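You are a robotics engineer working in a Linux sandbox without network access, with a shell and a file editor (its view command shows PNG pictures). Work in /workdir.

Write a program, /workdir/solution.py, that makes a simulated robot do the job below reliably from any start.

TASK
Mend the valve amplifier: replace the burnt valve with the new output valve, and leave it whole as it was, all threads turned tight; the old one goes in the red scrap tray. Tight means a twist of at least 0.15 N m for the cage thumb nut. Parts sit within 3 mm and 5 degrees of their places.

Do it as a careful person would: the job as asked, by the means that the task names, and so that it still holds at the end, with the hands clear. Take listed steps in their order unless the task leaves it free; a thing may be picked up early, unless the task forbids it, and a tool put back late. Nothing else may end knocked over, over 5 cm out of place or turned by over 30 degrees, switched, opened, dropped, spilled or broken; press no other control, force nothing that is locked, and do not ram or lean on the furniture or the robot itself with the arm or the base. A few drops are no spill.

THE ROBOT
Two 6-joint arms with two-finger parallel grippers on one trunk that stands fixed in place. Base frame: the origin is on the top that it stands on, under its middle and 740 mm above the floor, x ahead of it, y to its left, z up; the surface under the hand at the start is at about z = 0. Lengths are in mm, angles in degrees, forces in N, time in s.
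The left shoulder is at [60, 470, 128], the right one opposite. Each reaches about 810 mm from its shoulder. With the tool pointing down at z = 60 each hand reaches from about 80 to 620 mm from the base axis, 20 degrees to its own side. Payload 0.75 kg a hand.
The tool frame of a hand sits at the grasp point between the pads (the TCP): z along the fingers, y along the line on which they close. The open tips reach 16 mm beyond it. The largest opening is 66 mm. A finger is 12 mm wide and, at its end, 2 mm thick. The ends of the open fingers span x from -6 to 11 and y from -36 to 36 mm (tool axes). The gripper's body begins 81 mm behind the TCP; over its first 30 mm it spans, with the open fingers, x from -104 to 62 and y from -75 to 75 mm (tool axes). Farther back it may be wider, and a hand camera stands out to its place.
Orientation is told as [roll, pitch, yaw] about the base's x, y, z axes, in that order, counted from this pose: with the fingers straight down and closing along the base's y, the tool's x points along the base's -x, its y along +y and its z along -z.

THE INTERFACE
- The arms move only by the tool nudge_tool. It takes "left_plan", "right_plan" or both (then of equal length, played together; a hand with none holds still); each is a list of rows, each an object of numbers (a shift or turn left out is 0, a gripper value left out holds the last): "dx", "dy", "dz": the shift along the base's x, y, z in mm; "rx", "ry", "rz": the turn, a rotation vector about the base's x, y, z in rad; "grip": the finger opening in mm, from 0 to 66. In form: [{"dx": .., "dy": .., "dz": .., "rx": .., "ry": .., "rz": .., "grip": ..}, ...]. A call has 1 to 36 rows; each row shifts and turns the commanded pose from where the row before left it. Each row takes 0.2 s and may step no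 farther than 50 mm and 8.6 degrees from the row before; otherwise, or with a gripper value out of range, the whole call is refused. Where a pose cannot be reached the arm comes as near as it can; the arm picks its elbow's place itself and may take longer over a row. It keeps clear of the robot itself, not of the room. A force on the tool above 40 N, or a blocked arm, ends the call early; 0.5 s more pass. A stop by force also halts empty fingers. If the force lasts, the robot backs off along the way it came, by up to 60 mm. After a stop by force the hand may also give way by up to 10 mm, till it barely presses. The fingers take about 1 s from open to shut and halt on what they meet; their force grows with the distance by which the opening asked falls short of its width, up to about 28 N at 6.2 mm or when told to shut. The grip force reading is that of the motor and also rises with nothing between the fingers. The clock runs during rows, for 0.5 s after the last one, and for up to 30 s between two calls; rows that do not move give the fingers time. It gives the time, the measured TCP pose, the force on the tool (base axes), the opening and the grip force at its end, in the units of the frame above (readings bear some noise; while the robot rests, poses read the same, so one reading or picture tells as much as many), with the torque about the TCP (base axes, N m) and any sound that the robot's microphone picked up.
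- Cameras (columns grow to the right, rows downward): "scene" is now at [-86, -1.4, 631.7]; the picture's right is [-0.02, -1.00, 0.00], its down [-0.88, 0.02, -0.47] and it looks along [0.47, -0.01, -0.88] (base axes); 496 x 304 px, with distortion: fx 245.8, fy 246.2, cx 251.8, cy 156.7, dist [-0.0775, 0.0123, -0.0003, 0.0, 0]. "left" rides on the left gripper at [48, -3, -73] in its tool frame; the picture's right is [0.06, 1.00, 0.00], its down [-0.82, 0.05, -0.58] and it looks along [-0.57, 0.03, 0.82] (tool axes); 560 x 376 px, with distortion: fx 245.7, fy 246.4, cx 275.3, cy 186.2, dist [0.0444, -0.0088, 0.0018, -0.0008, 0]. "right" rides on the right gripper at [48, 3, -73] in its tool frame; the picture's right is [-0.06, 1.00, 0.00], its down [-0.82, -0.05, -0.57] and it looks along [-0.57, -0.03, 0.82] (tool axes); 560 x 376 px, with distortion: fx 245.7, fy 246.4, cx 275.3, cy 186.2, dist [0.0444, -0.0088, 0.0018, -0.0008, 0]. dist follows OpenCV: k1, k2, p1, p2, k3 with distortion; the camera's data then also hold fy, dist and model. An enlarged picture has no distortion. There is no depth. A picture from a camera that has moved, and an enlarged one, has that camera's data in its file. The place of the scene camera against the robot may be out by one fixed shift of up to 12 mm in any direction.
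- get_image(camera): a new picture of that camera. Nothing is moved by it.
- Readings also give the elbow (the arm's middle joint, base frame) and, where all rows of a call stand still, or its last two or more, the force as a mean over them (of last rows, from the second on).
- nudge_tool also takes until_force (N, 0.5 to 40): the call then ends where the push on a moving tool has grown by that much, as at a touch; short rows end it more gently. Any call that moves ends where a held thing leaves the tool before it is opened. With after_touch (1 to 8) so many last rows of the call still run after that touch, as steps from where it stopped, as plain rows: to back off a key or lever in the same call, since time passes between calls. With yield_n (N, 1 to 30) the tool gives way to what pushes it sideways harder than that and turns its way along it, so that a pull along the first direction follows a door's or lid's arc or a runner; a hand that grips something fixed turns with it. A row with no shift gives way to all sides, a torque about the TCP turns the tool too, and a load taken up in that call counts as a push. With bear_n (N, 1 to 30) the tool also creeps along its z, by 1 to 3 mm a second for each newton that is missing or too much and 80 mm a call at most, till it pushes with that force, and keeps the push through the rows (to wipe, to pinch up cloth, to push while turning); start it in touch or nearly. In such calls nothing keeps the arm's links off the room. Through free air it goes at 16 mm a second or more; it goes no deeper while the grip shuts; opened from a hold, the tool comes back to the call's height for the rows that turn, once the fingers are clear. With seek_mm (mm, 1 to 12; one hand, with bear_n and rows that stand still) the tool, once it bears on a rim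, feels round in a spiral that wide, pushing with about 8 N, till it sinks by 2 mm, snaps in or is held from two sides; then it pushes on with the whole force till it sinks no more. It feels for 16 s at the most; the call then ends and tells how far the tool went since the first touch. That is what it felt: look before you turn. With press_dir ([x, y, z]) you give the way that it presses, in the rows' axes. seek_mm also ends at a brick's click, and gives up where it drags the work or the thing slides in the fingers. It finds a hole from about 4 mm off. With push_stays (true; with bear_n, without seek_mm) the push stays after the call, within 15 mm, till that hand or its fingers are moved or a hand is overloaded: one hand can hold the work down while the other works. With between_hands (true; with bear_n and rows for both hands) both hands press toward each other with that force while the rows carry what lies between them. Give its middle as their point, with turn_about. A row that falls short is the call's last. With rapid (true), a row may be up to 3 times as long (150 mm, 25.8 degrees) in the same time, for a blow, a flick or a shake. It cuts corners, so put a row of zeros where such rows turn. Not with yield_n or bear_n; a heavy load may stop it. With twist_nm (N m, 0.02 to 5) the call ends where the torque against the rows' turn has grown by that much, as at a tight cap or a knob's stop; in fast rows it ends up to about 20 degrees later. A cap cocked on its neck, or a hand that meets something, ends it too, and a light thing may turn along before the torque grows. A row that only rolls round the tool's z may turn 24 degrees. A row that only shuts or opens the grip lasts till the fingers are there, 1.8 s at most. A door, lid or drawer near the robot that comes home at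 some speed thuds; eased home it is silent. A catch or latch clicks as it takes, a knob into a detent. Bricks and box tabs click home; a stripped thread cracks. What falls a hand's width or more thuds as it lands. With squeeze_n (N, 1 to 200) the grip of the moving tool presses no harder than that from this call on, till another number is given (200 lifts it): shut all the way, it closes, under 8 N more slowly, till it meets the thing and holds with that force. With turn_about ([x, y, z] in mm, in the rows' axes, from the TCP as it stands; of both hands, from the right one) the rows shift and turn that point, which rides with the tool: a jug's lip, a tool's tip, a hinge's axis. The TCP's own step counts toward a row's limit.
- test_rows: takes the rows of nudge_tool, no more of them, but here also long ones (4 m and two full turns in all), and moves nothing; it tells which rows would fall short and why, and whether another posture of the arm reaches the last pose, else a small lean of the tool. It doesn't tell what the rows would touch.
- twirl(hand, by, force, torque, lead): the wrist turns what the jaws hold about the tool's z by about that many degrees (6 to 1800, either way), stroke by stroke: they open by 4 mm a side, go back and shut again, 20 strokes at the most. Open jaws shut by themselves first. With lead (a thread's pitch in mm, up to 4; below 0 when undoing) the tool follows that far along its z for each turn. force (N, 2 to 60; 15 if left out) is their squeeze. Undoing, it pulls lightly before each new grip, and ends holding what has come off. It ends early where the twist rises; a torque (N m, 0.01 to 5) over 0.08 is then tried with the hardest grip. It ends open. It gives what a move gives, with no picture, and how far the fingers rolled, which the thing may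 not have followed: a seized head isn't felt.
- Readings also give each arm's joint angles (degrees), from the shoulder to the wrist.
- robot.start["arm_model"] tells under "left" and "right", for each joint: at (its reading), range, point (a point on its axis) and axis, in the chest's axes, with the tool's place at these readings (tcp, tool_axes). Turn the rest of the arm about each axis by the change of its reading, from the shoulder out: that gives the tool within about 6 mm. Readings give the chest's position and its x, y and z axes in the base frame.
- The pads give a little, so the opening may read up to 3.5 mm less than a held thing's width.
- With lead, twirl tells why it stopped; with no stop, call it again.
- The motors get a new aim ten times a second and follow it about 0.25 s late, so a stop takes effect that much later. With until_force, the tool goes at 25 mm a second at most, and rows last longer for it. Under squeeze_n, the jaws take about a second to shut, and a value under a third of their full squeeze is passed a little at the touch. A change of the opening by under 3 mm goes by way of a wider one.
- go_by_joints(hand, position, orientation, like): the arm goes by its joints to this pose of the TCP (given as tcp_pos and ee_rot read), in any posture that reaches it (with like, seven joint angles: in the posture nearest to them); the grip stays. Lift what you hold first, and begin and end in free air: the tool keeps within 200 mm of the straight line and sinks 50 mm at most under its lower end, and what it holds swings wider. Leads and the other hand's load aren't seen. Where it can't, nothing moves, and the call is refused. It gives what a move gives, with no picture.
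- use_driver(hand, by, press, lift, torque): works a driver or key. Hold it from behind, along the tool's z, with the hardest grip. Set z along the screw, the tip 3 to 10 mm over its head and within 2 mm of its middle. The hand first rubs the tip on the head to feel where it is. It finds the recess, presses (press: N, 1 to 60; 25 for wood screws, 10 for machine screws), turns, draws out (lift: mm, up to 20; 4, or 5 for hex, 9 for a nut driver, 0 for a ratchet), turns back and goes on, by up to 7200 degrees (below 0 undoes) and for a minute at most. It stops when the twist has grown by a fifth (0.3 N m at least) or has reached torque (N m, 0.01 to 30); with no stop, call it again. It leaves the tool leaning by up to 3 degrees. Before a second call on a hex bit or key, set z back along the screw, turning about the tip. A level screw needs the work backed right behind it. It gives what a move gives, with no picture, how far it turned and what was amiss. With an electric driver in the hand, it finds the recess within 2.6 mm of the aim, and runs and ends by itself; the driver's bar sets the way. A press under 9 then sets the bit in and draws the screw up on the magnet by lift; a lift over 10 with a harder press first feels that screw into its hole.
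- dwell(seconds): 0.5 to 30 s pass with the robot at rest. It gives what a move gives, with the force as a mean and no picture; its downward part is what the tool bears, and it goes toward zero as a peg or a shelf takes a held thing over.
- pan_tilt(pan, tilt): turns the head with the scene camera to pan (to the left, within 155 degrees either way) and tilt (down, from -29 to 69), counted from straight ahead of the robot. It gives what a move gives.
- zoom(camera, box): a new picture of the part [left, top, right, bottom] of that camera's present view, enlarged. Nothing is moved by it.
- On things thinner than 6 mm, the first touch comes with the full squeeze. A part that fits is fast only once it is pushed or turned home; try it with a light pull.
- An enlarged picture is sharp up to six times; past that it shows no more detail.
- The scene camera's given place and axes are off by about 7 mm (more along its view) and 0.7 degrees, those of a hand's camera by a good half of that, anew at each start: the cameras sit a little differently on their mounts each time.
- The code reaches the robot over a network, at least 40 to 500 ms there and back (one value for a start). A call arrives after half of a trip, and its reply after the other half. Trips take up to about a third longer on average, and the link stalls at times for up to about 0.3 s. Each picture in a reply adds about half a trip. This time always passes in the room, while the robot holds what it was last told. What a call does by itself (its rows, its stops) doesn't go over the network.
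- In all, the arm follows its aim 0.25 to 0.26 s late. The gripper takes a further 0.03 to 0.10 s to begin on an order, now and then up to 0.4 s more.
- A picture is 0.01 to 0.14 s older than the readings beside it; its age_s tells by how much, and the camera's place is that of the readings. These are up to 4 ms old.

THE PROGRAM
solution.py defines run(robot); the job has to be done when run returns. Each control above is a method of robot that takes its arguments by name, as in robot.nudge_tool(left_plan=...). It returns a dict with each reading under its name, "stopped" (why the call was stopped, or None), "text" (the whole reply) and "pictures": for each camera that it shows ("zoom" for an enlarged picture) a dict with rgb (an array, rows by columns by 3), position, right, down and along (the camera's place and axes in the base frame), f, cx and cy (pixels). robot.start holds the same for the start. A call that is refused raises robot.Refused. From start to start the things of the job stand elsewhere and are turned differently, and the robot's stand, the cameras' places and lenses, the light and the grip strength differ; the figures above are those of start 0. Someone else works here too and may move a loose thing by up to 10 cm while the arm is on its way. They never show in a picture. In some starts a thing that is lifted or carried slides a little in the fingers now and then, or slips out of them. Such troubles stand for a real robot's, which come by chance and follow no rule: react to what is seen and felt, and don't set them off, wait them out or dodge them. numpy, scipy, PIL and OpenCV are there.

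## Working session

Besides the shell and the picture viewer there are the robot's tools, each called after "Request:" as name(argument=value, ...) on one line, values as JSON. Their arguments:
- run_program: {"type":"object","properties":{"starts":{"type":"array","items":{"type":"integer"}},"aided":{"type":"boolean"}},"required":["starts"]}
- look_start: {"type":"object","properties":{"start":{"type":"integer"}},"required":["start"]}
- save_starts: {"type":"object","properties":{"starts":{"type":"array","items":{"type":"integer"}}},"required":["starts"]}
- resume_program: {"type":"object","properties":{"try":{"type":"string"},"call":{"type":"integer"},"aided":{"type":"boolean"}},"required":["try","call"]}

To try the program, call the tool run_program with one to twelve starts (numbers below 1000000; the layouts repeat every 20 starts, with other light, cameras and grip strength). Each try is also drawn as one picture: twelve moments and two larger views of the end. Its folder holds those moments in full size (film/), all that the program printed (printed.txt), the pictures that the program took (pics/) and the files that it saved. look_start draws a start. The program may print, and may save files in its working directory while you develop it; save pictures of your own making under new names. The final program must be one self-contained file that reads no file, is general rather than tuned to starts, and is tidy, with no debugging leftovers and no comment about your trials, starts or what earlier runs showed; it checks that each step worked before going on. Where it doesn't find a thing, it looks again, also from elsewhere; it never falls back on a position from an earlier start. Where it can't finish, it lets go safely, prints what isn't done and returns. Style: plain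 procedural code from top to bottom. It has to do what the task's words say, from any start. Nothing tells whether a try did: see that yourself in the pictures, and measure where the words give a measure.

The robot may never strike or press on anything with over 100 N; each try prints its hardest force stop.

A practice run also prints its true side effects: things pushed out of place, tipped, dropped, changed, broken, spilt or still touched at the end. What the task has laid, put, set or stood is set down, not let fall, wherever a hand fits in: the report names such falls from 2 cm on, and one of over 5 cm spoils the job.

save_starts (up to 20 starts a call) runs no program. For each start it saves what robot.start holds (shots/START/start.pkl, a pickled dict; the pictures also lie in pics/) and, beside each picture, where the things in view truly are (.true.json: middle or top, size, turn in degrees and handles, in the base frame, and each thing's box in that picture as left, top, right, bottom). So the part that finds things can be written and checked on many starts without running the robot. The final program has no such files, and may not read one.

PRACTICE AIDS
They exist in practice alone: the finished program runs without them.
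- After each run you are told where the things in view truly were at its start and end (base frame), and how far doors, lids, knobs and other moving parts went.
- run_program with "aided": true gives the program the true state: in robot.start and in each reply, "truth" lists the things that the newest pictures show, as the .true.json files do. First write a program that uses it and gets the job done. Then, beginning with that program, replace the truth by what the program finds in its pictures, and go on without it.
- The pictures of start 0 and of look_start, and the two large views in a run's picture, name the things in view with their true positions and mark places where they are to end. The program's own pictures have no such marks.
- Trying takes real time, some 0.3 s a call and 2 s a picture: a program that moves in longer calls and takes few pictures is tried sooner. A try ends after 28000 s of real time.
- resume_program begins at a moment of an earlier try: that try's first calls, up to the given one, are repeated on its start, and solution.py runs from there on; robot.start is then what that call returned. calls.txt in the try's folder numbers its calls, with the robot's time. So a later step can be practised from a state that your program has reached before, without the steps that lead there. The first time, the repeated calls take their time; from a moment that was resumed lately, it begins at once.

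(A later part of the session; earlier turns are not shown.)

```bash
cd /workdir; cat dev/p2_arm.py; cat dev/p4_see.py
```

```text
# ---------------------------------------------------------------- the arms, and where their hands truly are

# The errors of an arm: joint offsets, the shift and turn of its foot and of its tool, and what is left locally.
ERROR_SIZES = np.r_[np.array([1.5, 1.5, 1.5, 3.5, 3, 3]) * DEG, [10] * 3, [1 * DEG] * 3, [1] * 3, [.3 * DEG] * 3,
                    [1] * 3, [.25 * DEG] * 3]
POSE_WEIGHTS = np.array([1, 1, 1, 150, 150, 150])


def chain(hand, q):
    """For rows of joint angles (rad): the axes and points of the six joints, and the tool's pose as it is read."""
    arm, q = S[hand]['model'], np.atleast_2d(q)
    T, axes, points = np.tile(np.eye(4), (len(q), 1, 1)), [], []
    for axis, point, angle in zip(arm['axis'], arm['point'], (q - arm['at']).T):
        axes.append(T[:, :3, :3] @ axis)
        points.append(T[:, :3, :3] @ point + T[:, :3, 3])
        K, joint = np.cross(np.eye(3), axis), np.tile(np.eye(4), (len(q), 1, 1))
        joint[:, :3, :3] += np.sin(angle)[:, None, None] * K + (1 - np.cos(angle))[:, None, None] * (K @ K)
        joint[:, :3, 3] = point - joint[:, :3, :3] @ point
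        T = T @ joint
    return np.stack(axes, 1), np.stack(points, 1), T @ arm['tool']


def reading(hand, q):
    return chain(hand, q)[2][0]


def true_chain(hand, q):
    """The same as chain, with the arm's errors as they are known, in the amplifier's frame."""
    errors = S[hand]['errors']
    axes, points, T = chain(hand, q + errors[:6])
    foot = shifted(np.eye(4), errors[6:12], S[hand]['model']['point'][0])
    T = foot @ T @ frame(errors[12:15], turn(errors[15:18]))
    T[:, :3, 3] += errors[18:21]
    T[:, :3, :3] = turn(errors[21:24]) @ T[:, :3, :3]
    foot = inv(S['amp']) @ foot
    return axes @ foot[:3, :3].T, put(foot, points), inv(S['amp']) @ T


def tool(hand):
    """The best guess at the true pose of the tool, in the amplifier's frame."""
    return true_chain(hand, S[hand]['q'])[2][0]


def solve(hand, T, q, model=true_chain):
    """The joint angles near q at which the tool is at T, or None."""
    for _ in range(40):
        axes, points, now = (part[0] for part in model(hand, q))
        miss = between(now, T) * POSE_WEIGHTS
        if np.linalg.norm(miss) < 0.02:
            return q
        J = np.vstack([np.cross(axes, now[:3, 3] - points).T, axes.T]) * POSE_WEIGHTS[:, None]
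        q = q + np.linalg.solve(J.T @ J + 20 * np.eye(6), J.T @ miss) / max(1, np.linalg.norm(miss) / 80)
    return None


def note_reading(hand, T):
    rough = np.array(S['now'][hand + '_joint angles'])[JOINTS] * DEG
    q = solve(hand, T, rough, chain)
    S[hand]['q'] = rough if q is None or np.abs(q - rough).max() > 0.1 else q


def call(name, **arguments):
    reply = getattr(S['robot'], name)(**arguments)
    sounds = ' '.join(row for row in reply['text'].splitlines() if row.startswith('heard'))
    S['valves_out'] += sounds.count('pop') - sounds.count('snap')
    if 'left_tcp_pos' in reply:
        before, S['now'] = S.get('now'), reply
        for hand in SIDE:
            if not before or any(before[hand + key] != reply[hand + key] for key in ('_tcp_pos', '_ee_rot')):
                R = Rot.from_euler('xyz', reply[hand + '_ee_rot'], degrees=True).as_matrix() @ FINGERS_DOWN
                note_reading(hand, frame(reply[hand + '_tcp_pos'] + S[hand]['bias'], R))
    return reply


def gap(hand):
    return S['now'][hand + '_finger_gap']


def nominal_mount(hand):
    s = SIDE[hand]
    axes = [[0.0599 * s, 0.9982, 0], [-0.8168, 0.049 * s, -0.575], [-0.574, 0.0344 * s, 0.8182]]
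    return frame((47.7, -2.9 * s, -73.9), Rot.from_matrix(np.array(axes).T).as_matrix())


def look(hand):
    """A picture of a hand's camera, placed in the tool's frame."""
    H = S[hand]
    view = make_view(call('get_image', camera=hand)['pictures'][hand])
    read = view['T'] @ inv(nominal_mount(hand))
    note_reading(hand, read)
    H['bias'] = H['bias'] + 0.4 * np.clip(read[:3, 3] - S['now'][hand + '_tcp_pos'] - H['bias'], -1, 1)
    view['T'] = H['mount']
    for s in (1, -1):
        hide(view, (FINGER_HULL + [0, gap(hand) / 2, 0]) * [1, s, 1])
    other = inv(tool(hand)) @ tool(OTHER[hand])
    if np.linalg.norm(other[:3, 3]) < 350:
        for box in BODY_BOXES + ((-20, 20, -45, 45, -81, 16),):
            hide(view, put(other, corners(box)))
    return view


def placed(view, T):
    return dict(view, T=T @ view['T'])


def calibrate_camera(hand):
    """Finds the camera's place on the hand from the outline of the open fingers. Tells whether it matched."""
    view, E, mount = look(hand), finger_shape(gap(hand)), nominal_mount(hand)
    view.update(T=mount, hidden=np.zeros_like(view['hidden']))
    steps = lattice(span(10, .5), span(10, .5), span(12, 1.5), 0, 0, 0)
    best = max((fit([view], lambda eye: E, np.eye(4), spread(4, .3), mount[:3, 3], (4, 3, 2, 2), x) for _, x in
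                best_steps(view, lambda eye: E, np.eye(4), steps, mount[:3, 3], (2, 2, 4, 1, 1, 1), 6)),
               key=lambda f: f['score'])
    S[hand]['mount'] = inv(best['T']) @ mount
    dbg('mount', hand, best['score'], best['x'][:3], best['x'][3:] / DEG)
    return best['score'] > 0.75


def error_effects(hand):
    """How each error of the arm shifts and turns its tool, in the amplifier's frame."""
    axes, points, T = (part[0] for part in true_chain(hand, S[hand]['q']))
    tcp, base = T[:3, 3], np.kron(np.eye(2), S['amp'][:3, :3].T)
    lever = np.block([[np.eye(3), np.cross(np.eye(3), tcp - points[0]).T], [np.zeros((3, 3)), np.eye(3)]])
    return np.hstack([np.vstack([np.cross(axes, tcp - points).T, axes.T]), lever @ base,
                      np.kron(np.eye(2), T[:3, :3]), base])


def take_bearing(hand, view, wide=False):
    """Learns the arm's errors from the amplifier's edges in a picture of its camera. Tells whether they matched."""
    H, view = S[hand], dict(view)
    if H['held']:
        hide(view, put(H['hold'], kind(H['held'])['hull']), 8)
    way = between(H['last_bearing'], reading(hand, H['q']))
    keep = np.exp(-0.002 - np.linalg.norm(way[:3]) / 150 - np.linalg.norm(way[3:]) / 2)
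    fade = np.r_[np.ones(18), np.full(6, keep)]
    H['errors'], H['last_bearing'] = H['errors'] * fade, reading(hand, H['q'])
    H['cov'] = H['cov'] * np.outer(fade, fade) + np.diag((1 - fade ** 2) * ERROR_SIZES ** 2)
    J = error_effects(hand)
    T, cov = tool(hand), J @ H['cov'] @ J.T
    views, tcp, eye = [placed(view, T)], T[:3, 3], put(T, H['mount'][:3, 3])
    fits = [fit(views, amp_shape, np.eye(4), cov, tcp, reaches) for reaches in ((3, 2, 2), (8, 5, 3, 2, 2))]
    if max(f['score'] for f in fits) < 0.6 and fits[0]['count'] > 60 or wide:
        turns, maps, starts = lattice(0, 0, 0, *[span(9, 1) * DEG] * 3), edge_maps(view), []
        for offset in ((0, 0, 0), (9, 9, 0), (9, -9, 0), (-9, 9, 0), (-9, -9, 0)):
            steps = best_steps(views[0], amp_shape, frame(offset), turns, eye, .045, 2, maps)
            starts += [between(frame(tcp), shifted(frame(tcp + offset), x, eye)) for _, x in steps]
        fits += [fit(views, amp_shape, np.eye(4), cov, tcp, x=x) for x in starts]
    best = max(fits, key=lambda f: f['score'] - 0.01 * min(np.linalg.norm(f['x'][:3]), 10))
    good = best['score'] > 0.4 + 0.01 * min(np.linalg.norm(best['x'][:3]), 10) and best['count'] > 40
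    if good:
        gain = H['cov'] @ J.T @ np.linalg.inv(cov)
        for _ in range(2):
            H['errors'] = H['errors'] + gain @ between(tool(hand), inv(best['T']) @ T)
        H['cov'] = H['cov'] - gain @ (cov - np.linalg.inv(np.linalg.inv(cov) + best['info'])) @ gain.T
    dbg_fit('bearing ' + hand, views, amp_shape, best)
    return good


def begin(robot):
    S.clear()
    S.update(robot=robot, amp=np.eye(4), scene_fix=np.eye(4), clutter=None, lost=set(), misses=[], valves_out=0,
             at={name: T for name, T in SEATS.items() if name != 'new valve'})
    chest = np.array(robot.start['chest position'])
    for hand in SIDE:
        told = robot.start['arm_model'][hand]
        end = frame(told['tcp'] + chest, Rot.from_matrix(np.array(told['tool_axes']).T).as_matrix())
        axis, point = np.array(told['axis'])[JOINTS], np.array(told['point'])[JOINTS] + chest
        axis[5], point[5] = end[:3, 2] * np.sign(end[:3, 2] @ axis[5]), put(end, (0, 0, -95))
        model = dict(axis=axis / np.linalg.norm(axis, axis=1)[:, None], point=point, tool=end,
                     at=np.array(told['at'])[JOINTS] * DEG)
        S[hand] = dict(model=model, errors=np.zeros(24), cov=np.diag(ERROR_SIZES ** 2), mount=nominal_mount(hand),
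                       bias=np.zeros(3), last_bearing=np.eye(4), sag=np.zeros(6), held=None, hold=None, aim=None,
                       nut_height=0., free_twists=[])
    call('dwell', seconds=0.5)
# ---------------------------------------------------------------- finding things

CELL = 4.
TABLE = lattice(np.arange(-440, 300, CELL), span(700, CELL), 0).reshape(185, -1, 3)
AMP_HULLS = [corners(box) for box in AMP_BOXES + (KNOBS,)]
AMP_HULLS += [KINDS['valve']['hull'] + (0, y, 57) for y in (-VALVE_Y, VALVE_Y)]


def scene_view():
    """A picture of the scene camera, placed in the amplifier's frame."""
    return placed(make_view(call('get_image', camera='scene')['pictures']['scene']), S['scene_fix'])


def enlarged(view, point, radius, hand=None):
    """A new picture of the part of the view that lies within the radius of the point."""
    size = np.array(view['hidden'].shape[::-1])
    half = size / size[1] * min(view['f'][1] * radius / np.linalg.norm(point - view['T'][:3, 3]), size[1] / 2)
    middle = np.clip(project(view, point), half, size - half)
    reply = call('zoom', camera=hand or 'scene', box=np.r_[middle - half, middle + half].tolist())
    return dict(make_view(reply['pictures']['zoom']), T=view['T'])


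def spot_amp():
    """Sets the amplifier's frame from the scene camera. Tells whether the amplifier is there."""
    view, T0 = scene_view(), inv(S['amp']) @ frame((250, 0, 0))
    doubt = spread(10, (1, 1, 4))
    steps = lattice(span(196, 7), span(280, 7), 0, 0, 0, span(24, 6) * DEG)
    for _, x in best_steps(view, amp_shape, T0, steps, T0[:3, 3], (20, 20, 1, 1, 1, .3), 4):
        T = fit([view], amp_shape, shifted(T0, x), doubt, reaches=(3, 2, 2))['T']
        close = enlarged(view, put(T, (50, 0, 70)), 125)
        found = fit([close], amp_shape, T, doubt)
        dbg_fit('amp', [close], amp_shape, found)
        if found['score'] > 0.5:
            level = frame(found['T'][:3, 3] * [1, 1, 0], turn(UP * yaw_of(found['T']) * DEG))
            dbg('amp moved by', level[:3, 3], yaw_of(level))
            S['amp'], S['scene_fix'] = S['amp'] @ level, inv(found['T']) @ S['scene_fix']
            S['at'] = {name: T if mounted(name) else inv(level) @ T for name, T in S['at'].items()}
            for hand in SIDE:
                S[hand]['cov'][6:12, 6:12] += spread(1.5, 0.15)
            return True
    return False


def find_amp():
    for pan, tilt in ((0, 62), (0, 56), (18, 62), (-18, 62)):
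        call('pan_tilt', pan=pan, tilt=tilt)
        if spot_amp():
            return
    raise Missed('the amplifier is not to be seen')


def tints(view):
    """Maps of the picture's colours. The table's own colour is the commonest one round the amplifier."""
    rgb = cv2.GaussianBlur(view['rgb'].astype(np.float32), (0, 0), 0.7) + 8
    r, g, b = np.moveaxis(rgb, 2, 0)
    hue = np.dstack([np.log(r / g), np.log(b / g), np.log(g)])
    uv = project(view, lattice(np.arange(-180, 120, 12), span(420, 12), 0))
    seen = in_sight(view, uv)
    off = hue - np.median(sample(hue, uv[seen] if seen.any() else uv), 0)
    table = (np.hypot(off[..., 0], off[..., 1]) < 0.13) & (off[..., 2] > -0.9) & (off[..., 2] < 0.6)
    red, glare = (r > 2 * g) & (r > 2 * b) & (g < 1.3 * b), (r > 245) & (g > 215) & (g > b + 30)
    return dict(table=table, tray=red, nut=(g > 1.55 * b) & (r > g) & (r < 1.65 * g) | glare, valve=~(table | red),
                dark=~red & (off[..., 2] < -0.6), cage=~table & (off[..., 2] < -0.5))


def disc(cells):
    return cv2.getStructuringElement(cv2.MORPH_ELLIPSE, (cells, cells))


def from_shoulders(P, hands=SIDE):
    """How far the points are from the nearest of the arms' upright axes."""
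    base = put(S['amp'], P)
    return np.min([np.linalg.norm((base - S[hand]['model']['point'][0])[..., :2], axis=-1) for hand in hands], 0)


def from_above(view, image, z):
    """The image as a map of the level z, and where that map is known."""
    uv = project(view, TABLE + z * UP)
    known = in_sight(view, uv)
    return sample(image.astype(np.float32), uv) * known, known


def without_known(view, but=(), more=AMP_HULLS):
    view = dict(view)
    for P in [put(T, kind(name)['hull']) for name, T in S['at'].items() if name not in S['lost'].union(but)] + more:
        hide(view, P, 3)
    return view


def map_table(view):
    """Notes how far each place on the table is from things that have no model here, and from the table's edge.
    Whatever stands farther back than the amplifier, like its leaflet, is taken to be tall."""
    free = from_above(view, tints(view)['table'] | without_known(view)['hidden'], 0)[0] > 0.5
    free = cv2.morphologyEx(free.astype(np.uint8), cv2.MORPH_CLOSE, np.ones((3, 3)))
    behind_amp = from_above(view, without_known(view, S['at'])['hidden'], 0)[0] > 0.5
    low = (free * ~behind_amp | (TABLE[..., 0] < 150)).astype(np.uint8)
    S['clutter'] = [cv2.distanceTransform(np.pad(free, 1), cv2.DIST_L2, 3)[1:-1, 1:-1] * CELL,
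                    cv2.distanceTransform(low, cv2.DIST_L2, 3) * CELL]
    dbg_map(np.hstack(S['clutter']))


def clutter_distance(P):
    """How far the points are from the low things on the table, and from the tall ones, which lean back."""
    if S['clutter'] is None:
        return np.full(P.shape[:-1], 1e3)
    found = []
    for distance, slope, top in zip(S['clutter'], (0, 0.25), (25, 280)):
        cell = np.round((P[..., :2] - P[..., 2:] * [slope, 0] - TABLE[0, 0, :2]) / CELL).astype(int)
        cell = np.clip(cell, 0, np.array(TABLE.shape[:2]) - 1)
        found.append(np.maximum(distance[cell[..., 0], cell[..., 1]], P[..., 2] - top))
    return np.minimum(*found)


def related(name):
    """The thing, with what it may lie in or hold."""
    return [name] + ['tray'] * (name == 'burnt valve' or name in S['lost']) + ['burnt valve'] * (name == 'tray')


def in_tray(point):
    return 'tray' in S['at'] and (np.abs(put(inv(S['at']['tray']), point)) < [45, 70, 40]).all()


def spot_under(name, point):
    """The place under the point on which a thing would rest: the deck, the tray's floor or the table."""
    if -36 < point[0] < 132 and abs(point[1]) < 150 and point[2] > DECK:
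        return np.r_[point[:2], DECK]
    return np.r_[point[:2], 4 * (name != 'tray' and in_tray(point * [1, 1, 0]))]


def likely_spots(view, name):
    """Places on the table and on the amplifier's deck where the colours suggest the thing, the likeliest first."""
    size, cue = np.ptp(kind(name)['hull'], axis=0).mean() / CELL, name.split()[-1]
    colours, base, spots = tints(view), put(S['amp'], TABLE), []
    round_about = cv2.GaussianBlur(from_above(view, colours['table'], 0)[0], (0, 0), 1.3 * size)
    possible = (from_shoulders(TABLE) > 130) & (np.hypot(base[..., 0], base[..., 1]) > 55) & (base[..., 0] > -85)
    possible &= round_about > 0.1
    on_deck = (TABLE[..., 0] > -36) & (TABLE[..., 0] < 132) & (np.abs(TABLE[..., 1]) < 150)
    was, roam = (S['at'][name][:2, 3], 300 if name in S['lost'] else 150) if name in S['at'] else ((-80, 0), 500)
    near = np.exp(-((TABLE[..., :2] - was) ** 2).sum(2) / roam ** 2)
    for level, allowed in ((0, possible & ~on_deck & (TABLE[..., 0] < 230)), (DECK, on_deck)):
        image = colours['dark' if level and cue == 'valve' else cue]
        seen = from_above(without_known(view, related(name), AMP_HULLS[bool(level):]), image,
                          level + 0.7 * middle_of(name)[2])[0]
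        if cue == 'valve':
            seen = seen * (cv2.dilate(cv2.morphologyEx(seen, cv2.MORPH_OPEN, disc(12)), disc(5)) < 0.5)
        if cue == 'tray':
            seen = cv2.morphologyEx(seen, cv2.MORPH_CLOSE, disc(15))
        merit = cv2.GaussianBlur(seen, (0, 0), size / 3) - 1.5 * cv2.GaussianBlur(seen, (0, 0), size)
        merit = merit * (merit > 0.06) * allowed
        for _ in range(10):
            best = np.unravel_index(merit.argmax(), merit.shape)
            if merit[best] > 0:
                spots.append((merit[best] * near[best], spot_under(name, TABLE[best] + (level + 1) * UP)))
            merit[np.linalg.norm(TABLE - TABLE[best], axis=2) < max(45, 3 * size)] = 0
    return [spot for _, spot in sorted(spots, key=lambda s: -s[0])]


def resting(name, spot, tilt=0., azimuth=0.):
    """Pose of a thing that rests on a level surface with its middle over the spot."""
    R = turn(UP * azimuth * DEG) @ turn((0, tilt * DEG, 0))
    return frame(spot - (R @ middle_of(name)) * [1, 1, 0] - (kind(name)['hull'] @ R[2]).min() * UP, R)


def tilt_of(T):
    return np.degrees(np.arccos(np.clip(T[2, 2], -1, 1)))


def lean_of(T):
    return 180 - tilt_of(T)


def doubt_for(name, T, mm, degrees):
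    """A spread of poses, in which a round thing keeps its turn about its own axis."""
    keep = np.eye(6)
    keep[3:, 3:] -= is_round(name) * np.outer(T[:3, 2], T[:3, 2])
    return keep @ spread(np.array(mm), degrees) @ keep


def looks_like(view, name, T):
    """Whether the colours at this pose are those of the thing."""
    middle = np.broadcast_to(middle_of(name), kind(name)['hull'].shape)
    uv = project(view, put(T, np.vstack([middle + k * (kind(name)['hull'] - middle) for k in (.3, .6, .8)])))
    uv = uv[in_sight(view, uv)]
    return len(uv) > 5 and sample(tints(view)[name.split()[-1]].astype(np.float32), uv).mean() > 0.3


def recognise(view, name, spot, reach, fine):
    """The best fit of the thing, in any way that it can rest, within that reach of the spot."""
    def best_of(poses, reaches):
        return max((fit([view], shape, T, doubt_for(name, T, (4, 4, 1), (.4, .4, 8)), put(T, middle_of(name)), reaches)
                    for T in poses), key=lambda f: f['score'])

    shape, maps, fits = kind(name)['shape'], edge_maps(view), []
    for tilt in kind(name)['tilts']:
        turns = not is_round(name) or tilt % 180 > 0
        steps = lattice(span(reach, fine), span(reach, fine), 0, 0, 0, span(10 * turns, 10) * DEG)
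        found = []
        for azimuth in (0,) if not turns else range(0, 360, 30) if is_round(name) else range(-90, 90, 30):
            T = resting(name, spot, tilt, azimuth)
            found += [(merit, shifted(T, x, spot)) for merit, x in best_steps(view, shape, T, steps, spot, 6, 2, maps)]
        best = best_of([T for _, T in sorted(found, key=lambda f: -f[0])[:3]], (8, 5, 3, 2, 2))
        if 0.3 < best['score'] < 0.55:
            best = best_of([frame(shift) @ best['T'] for shift in lattice(span(1, 1), span(1, 1), 0)], (3, 2, 2))
        fits.append(best)
    return max(fits, key=lambda f: f['count'] * (f['score'] - 0.4))


def search(view, name, hand=None):
    """Looks for the thing in the view: where it was, and wherever else it seems to be."""
    size = np.linalg.norm(np.ptp(kind(name)['hull'], axis=0))
    spots = likely_spots(view, name)[:6]
    if name in S['lost']:
        spots.append(SEATS[name][:3, 3])
    elif name in S['at']:
        spots.insert(0, spot_under(name, put(S['at'][name], middle_of(name))))
    best = dict(score=0.43, T=None)
    for spot in spots:
        close = enlarged(view, spot + middle_of(name) / 2, 0.45 * size + 45, hand)
        close = without_known(close, related(name), AMP_HULLS[-2:])
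        found = recognise(close, name, spot, 14 + size / 5, 1.5 + size / 120)
        dbg_fit(f'{name} at {spot}', [close], kind(name)['shape'], found)
        if found['score'] > best['score'] and found['count'] > 40 and looks_like(close, name, found['T']):
            best = found
        if best['score'] > 0.5:
            break
    if best['T'] is not None:
        S['at'][name] = best['T']
        S['lost'].discard(name)
    return best['T'] is not None


def best_fit(view, name, T, doubt, pivot, starts):
    """The best fit of the thing from these steps off T. The cage also fits fairly well when it is off by a slot."""
    def best_of(steps):
        return max((fit([view], kind(name)['shape'], T, doubt, pivot, (6, 4, 3, 2, 2), x) for x in steps),
                   key=lambda f: f['score'])

    found = best_of(starts)
    while name == 'cage':
        slot = np.r_[SLOT_PITCH * found['T'][:3, 1], 0, 0, 0]
        other = best_of([found['x'] + slot, found['x'] - slot])
        if other['score'] < found['score'] + 0.02:
            break
        found = other
    return found


def sight(hand, view, name, reach=0.):
    """Tells whether the thing is before the hand, and corrects its pose if it lies loose."""
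    T, shape, view = S['at'][name], kind(name)['shape'], placed(view, tool(hand))
    middle, starts, trust = put(T, middle_of(name)), [np.zeros(6)], kind(name)['trust']
    if reach:
        turns = span(0 if is_round(name) and tilt_of(T) < 20 else 4, 2) * DEG
        steps = lattice(span(reach, 1.5), span(reach, 1.5), span(4, 4) * trust, 0, 0, turns)
        starts += [x for _, x in best_steps(view, shape, T, steps, middle, (5, 5, 20, 1, 1, 1), 3)]
    doubt = doubt_for(name, T, (8, 8, 3 * trust + lean_of(tool(hand)) / 25), (1, 1, 6))
    found = best_fit(view, name, T, doubt, middle, starts)
    dbg_fit('sight ' + name, [view], shape, found)
    if found['score'] < 0.38 or found['count'] < 20:
        return False
    if not mounted(name):
        S['at'][name] = found['T']
    return True


def check_hold(hand, view):
    """Measures how the held thing sits between the fingers."""
    H = S[hand]
    name, T, starts = H['held'], H['hold'], [np.zeros(6)]
    shape, pad, trust = kind(name)['shape'], np.array(kind(name)['pad'], float), kind(name)['trust']
    doubt = doubt_for(name, T, (3, 0.5, 4 * trust), (1, 8 * trust, 1))
    found = best_fit(view, name, T, doubt, pad, starts)
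    if found['score'] < 0.7:
        steps = lattice(span(9, 1), 0, np.arange(-6, 17, 1.5) * trust, 0, span(24, 2) * DEG * trust, 0)
        starts += [x for _, x in best_steps(view, shape, T, steps, pad, (3, 3, 4, 1, .1, 1), 4)]
        found = best_fit(view, name, T, doubt, pad, starts)
    dbg_fit('hold ' + name, [view], shape, found)
    if found['score'] > 0.35 + 0.1 * trust:
        H['hold'] = found['T']


def find_stripe(view, T):
    """The pose T of a valve, turned about its axis so that it has its white stripe where the view shows it; or None."""
    a, eye = np.arange(360) * DEG, put(inv(T), view['T'][:3, 3])
    normal = np.c_[-np.cos(a), -np.sin(a), 0 * a]
    uv = project(view, put(T, 16.2 * normal[:, None] + np.linspace(19, 29, 6)[:, None] * UP))
    facing = (normal @ eye - 16.2 > 0.25 * (np.hypot(eye[0], eye[1]) - 16.2)) & in_sight(view, uv).all(1)
    bright = np.median(sample(view['rgb'].astype(np.float32).mean(2), uv), 1) + 10
    inner, before, after = (np.mean([np.roll(bright, k) for k in ks], 0)
                            for ks in (range(-6, 7), range(10, 16), range(-15, -9)))
    merit = np.where(facing, inner / np.maximum(before, after), 0)
    best = merit.argmax()
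    dbg('stripe', best, merit[best], inner[best], facing.sum())
    if merit[best] < 1.6:
        return None
    weight = np.maximum(np.roll(bright, 11 - best)[:23] - (before[best] + after[best] + inner[best]) / 3, 0)
    return T @ frame(R=turn(UP * (best + weight @ np.arange(-11, 12) / weight.sum()) * DEG))
```

```bash
cd /workdir; sed -n 1,370p dev/p5_job.py
```

```text
# ---------------------------------------------------------------- looking round

def holder_of(name):
    return next((hand for hand in SIDE if S[hand]['held'] == name), None)


def nearer_first(T):
    return sorted(SIDE, key=lambda hand: from_shoulders(T[:3, 3], [hand]))


def stand_by(hand):
    """Takes an empty hand out to its side, where it hides nothing."""
    T = inv(S['amp']) @ upright((270, 340 * SIDE[hand], 260), -60 * SIDE[hand])
    if not S[hand]['held'] and np.linalg.norm(between(tool(hand), T)[:3]) > 30:
        travel(hand, T)


def look_closer(name):
    """Looks for a thing with the hands' cameras, from one place after the other."""
    for (x, y, yaw), hand in itertools.product(((-60, 260, -100), (60, 260, -60), (-130, 220, -90)), SIDE):
        T = upright((x, y * SIDE[hand], 200), yaw * SIDE[hand])
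        if not S[hand]['held'] and fits_at(hand, [T], 66, margin=20):
            travel(hand, T, 66)
            view = look(hand)
            take_bearing(hand, view)
            found = search(placed(view, tool(hand)), name, hand)
            stand_by(hand)
            if found:
                return
    raise Missed(f'the {name} is nowhere to be seen')


def survey(*needed):
    """Looks where the loose things are now, and what is free on the table. The needed things have to be found."""
    for hand in SIDE:
        stand_by(hand)
    view = scene_view()
    loose = [name for name in dict.fromkeys([*S['at'], *needed]) if not mounted(name) and not holder_of(name)]
    unseen = [name for name in sorted(loose, key=lambda name: name in S['lost']) if not search(view, name)]
    map_table(view)
    for name in needed:
        if name in unseen:
            look_closer(name)
            map_table(view)
    dbg('survey', {n: pose_str(S['at'][n]) for n in loose if n not in unseen}, 'unseen', unseen)


# ---------------------------------------------------------------- picking up and setting down

def grasp(name, azimuth, pitch=0.):
    """Pose of the tool in the thing's frame: it closes across the thing's axis and leans about that line."""
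    R = turn(UP * azimuth * DEG) @ turn((0, pitch * DEG, 0)) @ FINGERS_DOWN
    return frame(kind(name)['grip'] * UP, R) @ frame(-np.array(kind(name)['pad']))


def grasps(name, T):
    """Ways to take hold of the thing that rests at T, the upright ones first. The new valve is best taken with its
    stripe toward the camera, and the other things across the row of valves."""
    leans = sorted(span(50, 10), key=abs)
    if not is_round(name):
        return [grasp(name, azimuth, lean) for lean in leans[:7] for azimuth in (-90, 90)]
    if tilt_of(T) > 135:
        return [frame(-7 * UP) @ grasp(name, azimuth, pitch) for pitch in (180, 160, 140, 135)
                for azimuth in range(0, 360, 20)]
    if tilt_of(T) > 20:
        up = np.degrees(np.arctan2(T[2, 1], T[2, 0]))
        return [grasp(name, up + 90 - 90 * s, s * (tilt_of(T) + lean)) for lean in sorted(span(50, 5), key=abs)
                for s in (1, -1)]
    own, (best, weight) = -yaw_of(T) * name.endswith('nut'), (0, 3) if name == 'new valve' else (90, 20)
    ways = sorted(lattice(range(-180, 180, 15), leans[:9]), key=lambda w: abs(abs(w[0]) - best) + weight * abs(w[1]))
    return [grasp(name, own + azimuth, lean) for azimuth, lean in ways]


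def backed(T, mm):
    return T @ frame((0, 0, -mm))


def can_pick(hand, name, T):
    """Whether the hand has room to take the thing with its tool at T, and has not missed it twice that way."""
    misses = sum(h == hand and np.linalg.norm(between(T, M) * POSE_WEIGHTS) < 20 for h, M in S['misses'])
    return misses < 2 and fits_at(hand, [T, backed(T, kind(name)['depth']), raised(T, 45)], kind(name)['wide'], [name])


def pick(hand, name, G):
    """Comes near the thing, makes sure of its place, and takes hold of it."""
    H, K = S[hand], kind(name)
    S['misses'].append((hand, S['at'][name] @ G))
    stand_by(OTHER[hand])
    far = backed(S['at'][name] @ G, K['depth'] + 30)
    travel(hand, far if fits_at(hand, [far], K['wide'], margin=8) else backed(far, -30), K['wide'])
    for reach in (18, 0):
        view = look(hand)
        if not take_bearing(hand, view) and mounted(name):
            raise Missed('the amplifier is not where it was')
        if not sight(hand, view, name, reach):
            raise Missed(f'the {name} is not where it was')
        settle(hand, backed(S['at'][name] @ G, K['depth']), 1.5 if reach else 0.7)
    move(hand, S['at'][name] @ G, 6)
    settle(hand, S['at'][name] @ G, 1.2, 2)
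    set_grip(hand, 0, squeeze_n=200)
    show(hand, 'shut')
    if abs(gap(hand) - K['width']) > 2.5:
        set_grip(hand, K['wide'])
        move(hand, backed(tool(hand), K['depth']))
        raise Missed(f'the fingers did not get the {name}')
    S['misses'].pop()
    H['held'], H['hold'] = name, inv(tool(hand)) @ S['at'].pop(name)
    H['hold'][1, 3] -= put(H['hold'], K['grip'] * UP)[1]


def lift(hand):
    """Lifts what the hand has gripped out of whatever holds it lightly, and looks how it hangs."""
    here = tool(hand)
    for pull in (3, 7, 11, 16, 22):
        move(hand, raised(here, 5), 2, push=-pull)
        show(hand, 'pull')
        if tool(hand)[2, 3] > here[2, 3] + 5:
            move(hand, raised(here, 18), 5)
            return check_hold(hand, look(hand))
    name = S[hand]['held']
    let_go(hand, SEATS[name] if np.linalg.norm(between(here @ S[hand]['hold'], SEATS[name])[:3]) < 4 else None)
    raise Missed(f'the {name} does not come away')


def let_go(hand, T=None):
    """Opens the fingers and draws them back. T is where the thing now is, if that is known exactly."""
    H = S[hand]
    relax(hand, 2)
    name, H['held'], here = H['held'], None, tool(hand)
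    S['at'][name] = here @ H['hold'] if T is None else T
    set_grip(hand, kind(name)['wide'])
    move(hand, backed(here, kind(name)['depth'] + 5), 7)


def over(hand, T, height):
    """Pose of the tool that has the held thing so high over the pose T."""
    return raised(T @ inv(S[hand]['hold']), height)


def line_up(hand, T, height, within):
    """Brings the held thing exactly over the pose T, as the hand's camera shows the two."""
    for _ in range(3):
        view = look(hand)
        if not take_bearing(hand, view) and within < 1:
            raise Missed('the amplifier is not where it was')
        check_hold(hand, view)
        miss = stray(hand, over(hand, T, height))
        settle(hand, over(hand, T, height), within)
        if miss < within + 1:
            break


def aside(T, k, step):
    """The k-th pose on a spiral round T, for a part that does not go in at once."""
    return shifted(T, np.r_[step * np.sqrt(k) * np.array([np.cos(2.4 * k), np.sin(2.4 * k)]), 0, 0, 0, 0])


PARKING = {'left nut': (-30, 200, 0), 'right nut': (-30, -200, 0), 'cage': (60, 320, 0),
           'new valve': (-110, 0, 0), 'burnt valve': (-100, -120, 0)}


def free_spots(hand, name, tilt):
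    """Places on the table that the hand reaches with ease and that have room for the thing; those that are roomy and
    near its parking place first."""
    spots = TABLE[::4, ::4].reshape(-1, 3)
    x, y, _ = put(S['amp'], spots).T
    spots = spots[(from_shoulders(spots) > 250) & (from_shoulders(spots, [hand]) < 570) & (x > -20)
                  & ((x > 70) | (y * SIDE[hand] > 60))]
    foot = kind(name)['hull'][::2] * [1, 1, 0] + 10 * UP
    space = room(spots[:, None] + foot, obstacles(hand, [name])).min(1) - (20 < tilt < 135) * middle_of(name)[2]
    found = []
    for k in np.argsort(np.linalg.norm(spots - PARKING[name], axis=1) - 2 * np.minimum(space, 50)):
        if space[k] > 18 and all(np.linalg.norm(spots[k] - spot) > 20 + len(found) for spot in found):
            found.append(spots[k])
    return found


def can_raise(name, T):
    """Whether a hand can take the thing that lies at T from far enough toward its top to stand it up."""
    return any(can_pick(hand, name, T @ G) for G in grasps(name, T) if lean_of(G) < tilt_of(T) - 35 for hand in SIDE)


def place_for(hand, name, T, G, tilt, spots, suits=lambda there: True):
    """A pose with that tilt at which the hand can set down the thing that is at T and gripped by G; or None."""
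    turns, K = [np.eye(4)], kind(name)
    if is_round(name):
        spin = frame(R=turn(UP * -np.arctan2(G[1, 2], G[0, 2])))
        turns = [resting(name, np.zeros(3), tilt, yaw) @ spin for yaw in range(0, 360, 30)]
        turns.sort(key=lambda R: np.linalg.norm(between(T, R)[3:]))
    if put(turns[0] @ G, BODY_POINTS)[:, 2].min() < 4:
        return None
    for spot, R in itertools.product(spots, turns):
        there = frame(spot) @ R @ G
        if fits_at(hand, [there, raised(there, 40), backed(there, K['depth'] + 5)], K['wide'], [name], 12):
            if suits(frame(spot) @ R):
                return frame(spot) @ R
    return None


def set_down(hand, T):
    travel(hand, over(hand, T, 20))
    line_up(hand, T, 12, 2)
    touch_down(hand, over(hand, T, 0), (-2, -5, -8))
    let_go(hand)


def park(hand):
    """Sets the held thing down on a free place of the table, upright if the hand can."""
    name, hold = S[hand]['held'], S[hand]['hold']
    for tilt in kind(name)['set_downs']:
        T = place_for(hand, name, tool(hand) @ hold, inv(hold), tilt, free_spots(hand, name, tilt))
        if T is not None:
            return set_down(hand, T)
    raise Missed(f'there is no room for the {name}')


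def rearrange(name):
    """Takes a thing that rests badly to a free place, and stands it up there. If one grip does not allow that, it is
    laid so that the next one does."""
    T = S['at'][name]
    ways = [(hand, G) for G in grasps(name, T) for hand in nearer_first(T) if can_pick(hand, name, T @ G)]
    for tilt in kind(name)['set_downs']:
        def lean(way):
            return round(max(lean_of(T @ way[1]), abs(lean_of(way[1]) - tilt) - 12 * (tilt == 0)))

        spots = {hand: free_spots(hand, name, tilt)[:25] for hand in SIDE}
        for hand, G in [way for way in sorted(ways, key=lean) if lean(way) < 52][:8]:
            place = place_for(hand, name, T, G, tilt, spots[hand], lambda there: tilt < 20 or can_raise(name, there))
            if place is not None:
                dbg('rearrange', name, hand, pose_str(T), 'tool', pose_str(T @ G), 'to', tilt, pose_str(place), pose_str(place @ G))
                pick(hand, name, G)
                lift(hand)
                return set_down(hand, place)
    raise Missed(f'the {name} is out of reach')


def take(name, hands, suits):
    """Picks the thing up by a grip that suits what comes next, after setting it down anew if need be.
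    Gives the hand that holds it."""
    for _ in range(5):
        if holder_of(name):
            return holder_of(name)
        survey(name)
        if name != 'new valve' or tilt_of(S['at'][name]) < 20 and turn_to_stripe(name):
            for G, hand in itertools.product(grasps(name, S['at'][name]), hands):
                if suits(hand, G) and can_pick(hand, name, S['at'][name] @ G):
                    dbg('take', name, hand, pose_str(S['at'][name] @ G))
                    pick(hand, name, G)
                    lift(hand)
                    return hand
        rearrange(name)
    raise Missed(f'there is no good grip on the {name}')


# ---------------------------------------------------------------- the thumb nuts

STROKE, STROKES_A_TURN, THREAD = 44., 8.6, 6.


def nut_pose(hand, height=0.):
    """Pose of the tool for its nut on the stud, or so high over it. The fingers have room there for a stroke."""
    nut = raised(SEATS[hand + ' nut'], np.clip(S[hand]['nut_height'], 0, THREAD) + height)
    return nut @ grasp('nut', -90 * SIDE[hand])


def strokes(hands, way, n):
    """Each hand turns its nut by n strokes, loose for way 1 and tight for way -1, and ends holding it."""
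    plans, middles = {}, {}
    for hand in hands:
        middles[hand] = q = solve(hand, nut_pose(hand), S[hand]['q'])
        aim, half = aims_for(hand, q)[0], ROLL * way * SIDE[hand] * STROKE / 2 * DEG
        here = np.r_[aim[:5], S[hand]['q'][5]]
        plans[hand] = [(here, None)]
        for _ in range(n):
            plans[hand] += [(here, 29)] + [(aim - half, None)] * 2 + [(aim - half, 0)] + [(aim + half, None)] * 2
            here = aim + half
    play(plans)
    for hand, q in middles.items():
        show(hand, f"strokes {S[hand]['nut_height']:.1f}")
        if abs(gap(hand) - KINDS['nut']['width']) > 2.5:
            raise Missed(f'the fingers did not get the {hand} nut')
        S[hand]['sag'][1:3] += 0.3 * np.clip(q - S[hand]['q'], -.3 * DEG, .3 * DEG)[1:3]
        S[hand]['nut_height'] += way * n / STROKES_A_TURN


def comes_free(hand):
    """Pulls lightly on the nut in the fingers, and tells whether it rose."""
    here = tool(hand)
    move(hand, raised(here, 4), 2, push=-7)
    show(hand, 'pulled')
    if tool(hand)[2, 3] > here[2, 3] + 4:
        return True
    move(hand, here, push=0)
    return False


def go_to_nut(hand):
    travel(hand, nut_pose(hand, 60), 29)
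    for height in (26, 24):
        if not take_bearing(hand, look(hand)) and height == 26:
            raise Missed('the amplifier is not where it was')
        settle(hand, nut_pose(hand, height))
    move(hand, nut_pose(hand), 6)
    settle(hand, nut_pose(hand), 1, 2)


def leave_nut(hand):
    set_grip(hand, 29)
    move(hand, nut_pose(hand, 30))


def undo_nuts():
    """Both hands turn their nuts nearly off; then one after the other takes its nut away."""
    for hand in SIDE:
        if S[hand]['held']:
            park(hand)
    hands = [hand for hand in SIDE if mounted(hand + ' nut')]
    for hand in hands:
        go_to_nut(hand)
    while hands and max(S[hand]['nut_height'] for hand in hands) < THREAD - 1:
        strokes(hands, 1, 3)
    for hand in hands:
        H, name = S[hand], hand + ' nut'
        for _ in range(16):
            strokes([hand], 1, 2)
            if H['nut_height'] > THREAD - 0.2 and comes_free(hand):
                break
        else:
            raise Missed(f'the {name} does not come off')
        H['held'], H['hold'] = name, inv(grasp(name, -90 * SIDE[hand]))
        del S['at'][name]
        move(hand, raised(tool(hand), 10))
        park(hand)
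        stand_by(hand)


def start_thread(hand):
    """Sets the held nut on its stud and gives it a first turn, till a light pull no longer lifts it."""
    H, name = S[hand], hand + ' nut'
    seat = SEATS[name]
    H['hold'] = H['hold'] @ frame(R=turn(UP * DEG * (yaw_of(over(hand, seat, 0)) + 90 * SIDE[hand] - STROKE / 2)))
    travel(hand, over(hand, seat, 24))
    for k in range(6):
        line_up(hand, aside(seat, k, 1), 15, 0.5)
        dbg(tr('cage thumb nut'))
        touch_down(hand, over(hand, aside(seat, k, 1), 0), (7, 3))
        q = S[hand]['q']
        turned = q - ROLL * SIDE[hand] * STROKE * DEG
        play({hand: [(aim, None) for aim in aims_for(hand, np.array([q, q, turned, turned]), push=12)]})
        show(hand, 'first turn'); dbg(tr('cage thumb nut'))
        if not comes_free(hand):
            S['at'][name], H['held'], H['nut_height'] = seat, None, THREAD
            return
        move(hand, over(hand, seat, 17))
    park(hand)
    raise Missed(f'the {name} does not take the thread')


def put_nuts_on():
    for hand in SIDE:
        name = hand + ' nut'
        if not mounted(name):
            take(name, [hand], lambda _, G: lean_of(G) < 5)
            start_thread(hand)
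            strokes([hand], -1, 4)
            leave_nut(hand)


def is_tight(hand, twists):
    """Whether these twists, counted from that of free turning, show a nut that has stopped and been turned hard."""
```

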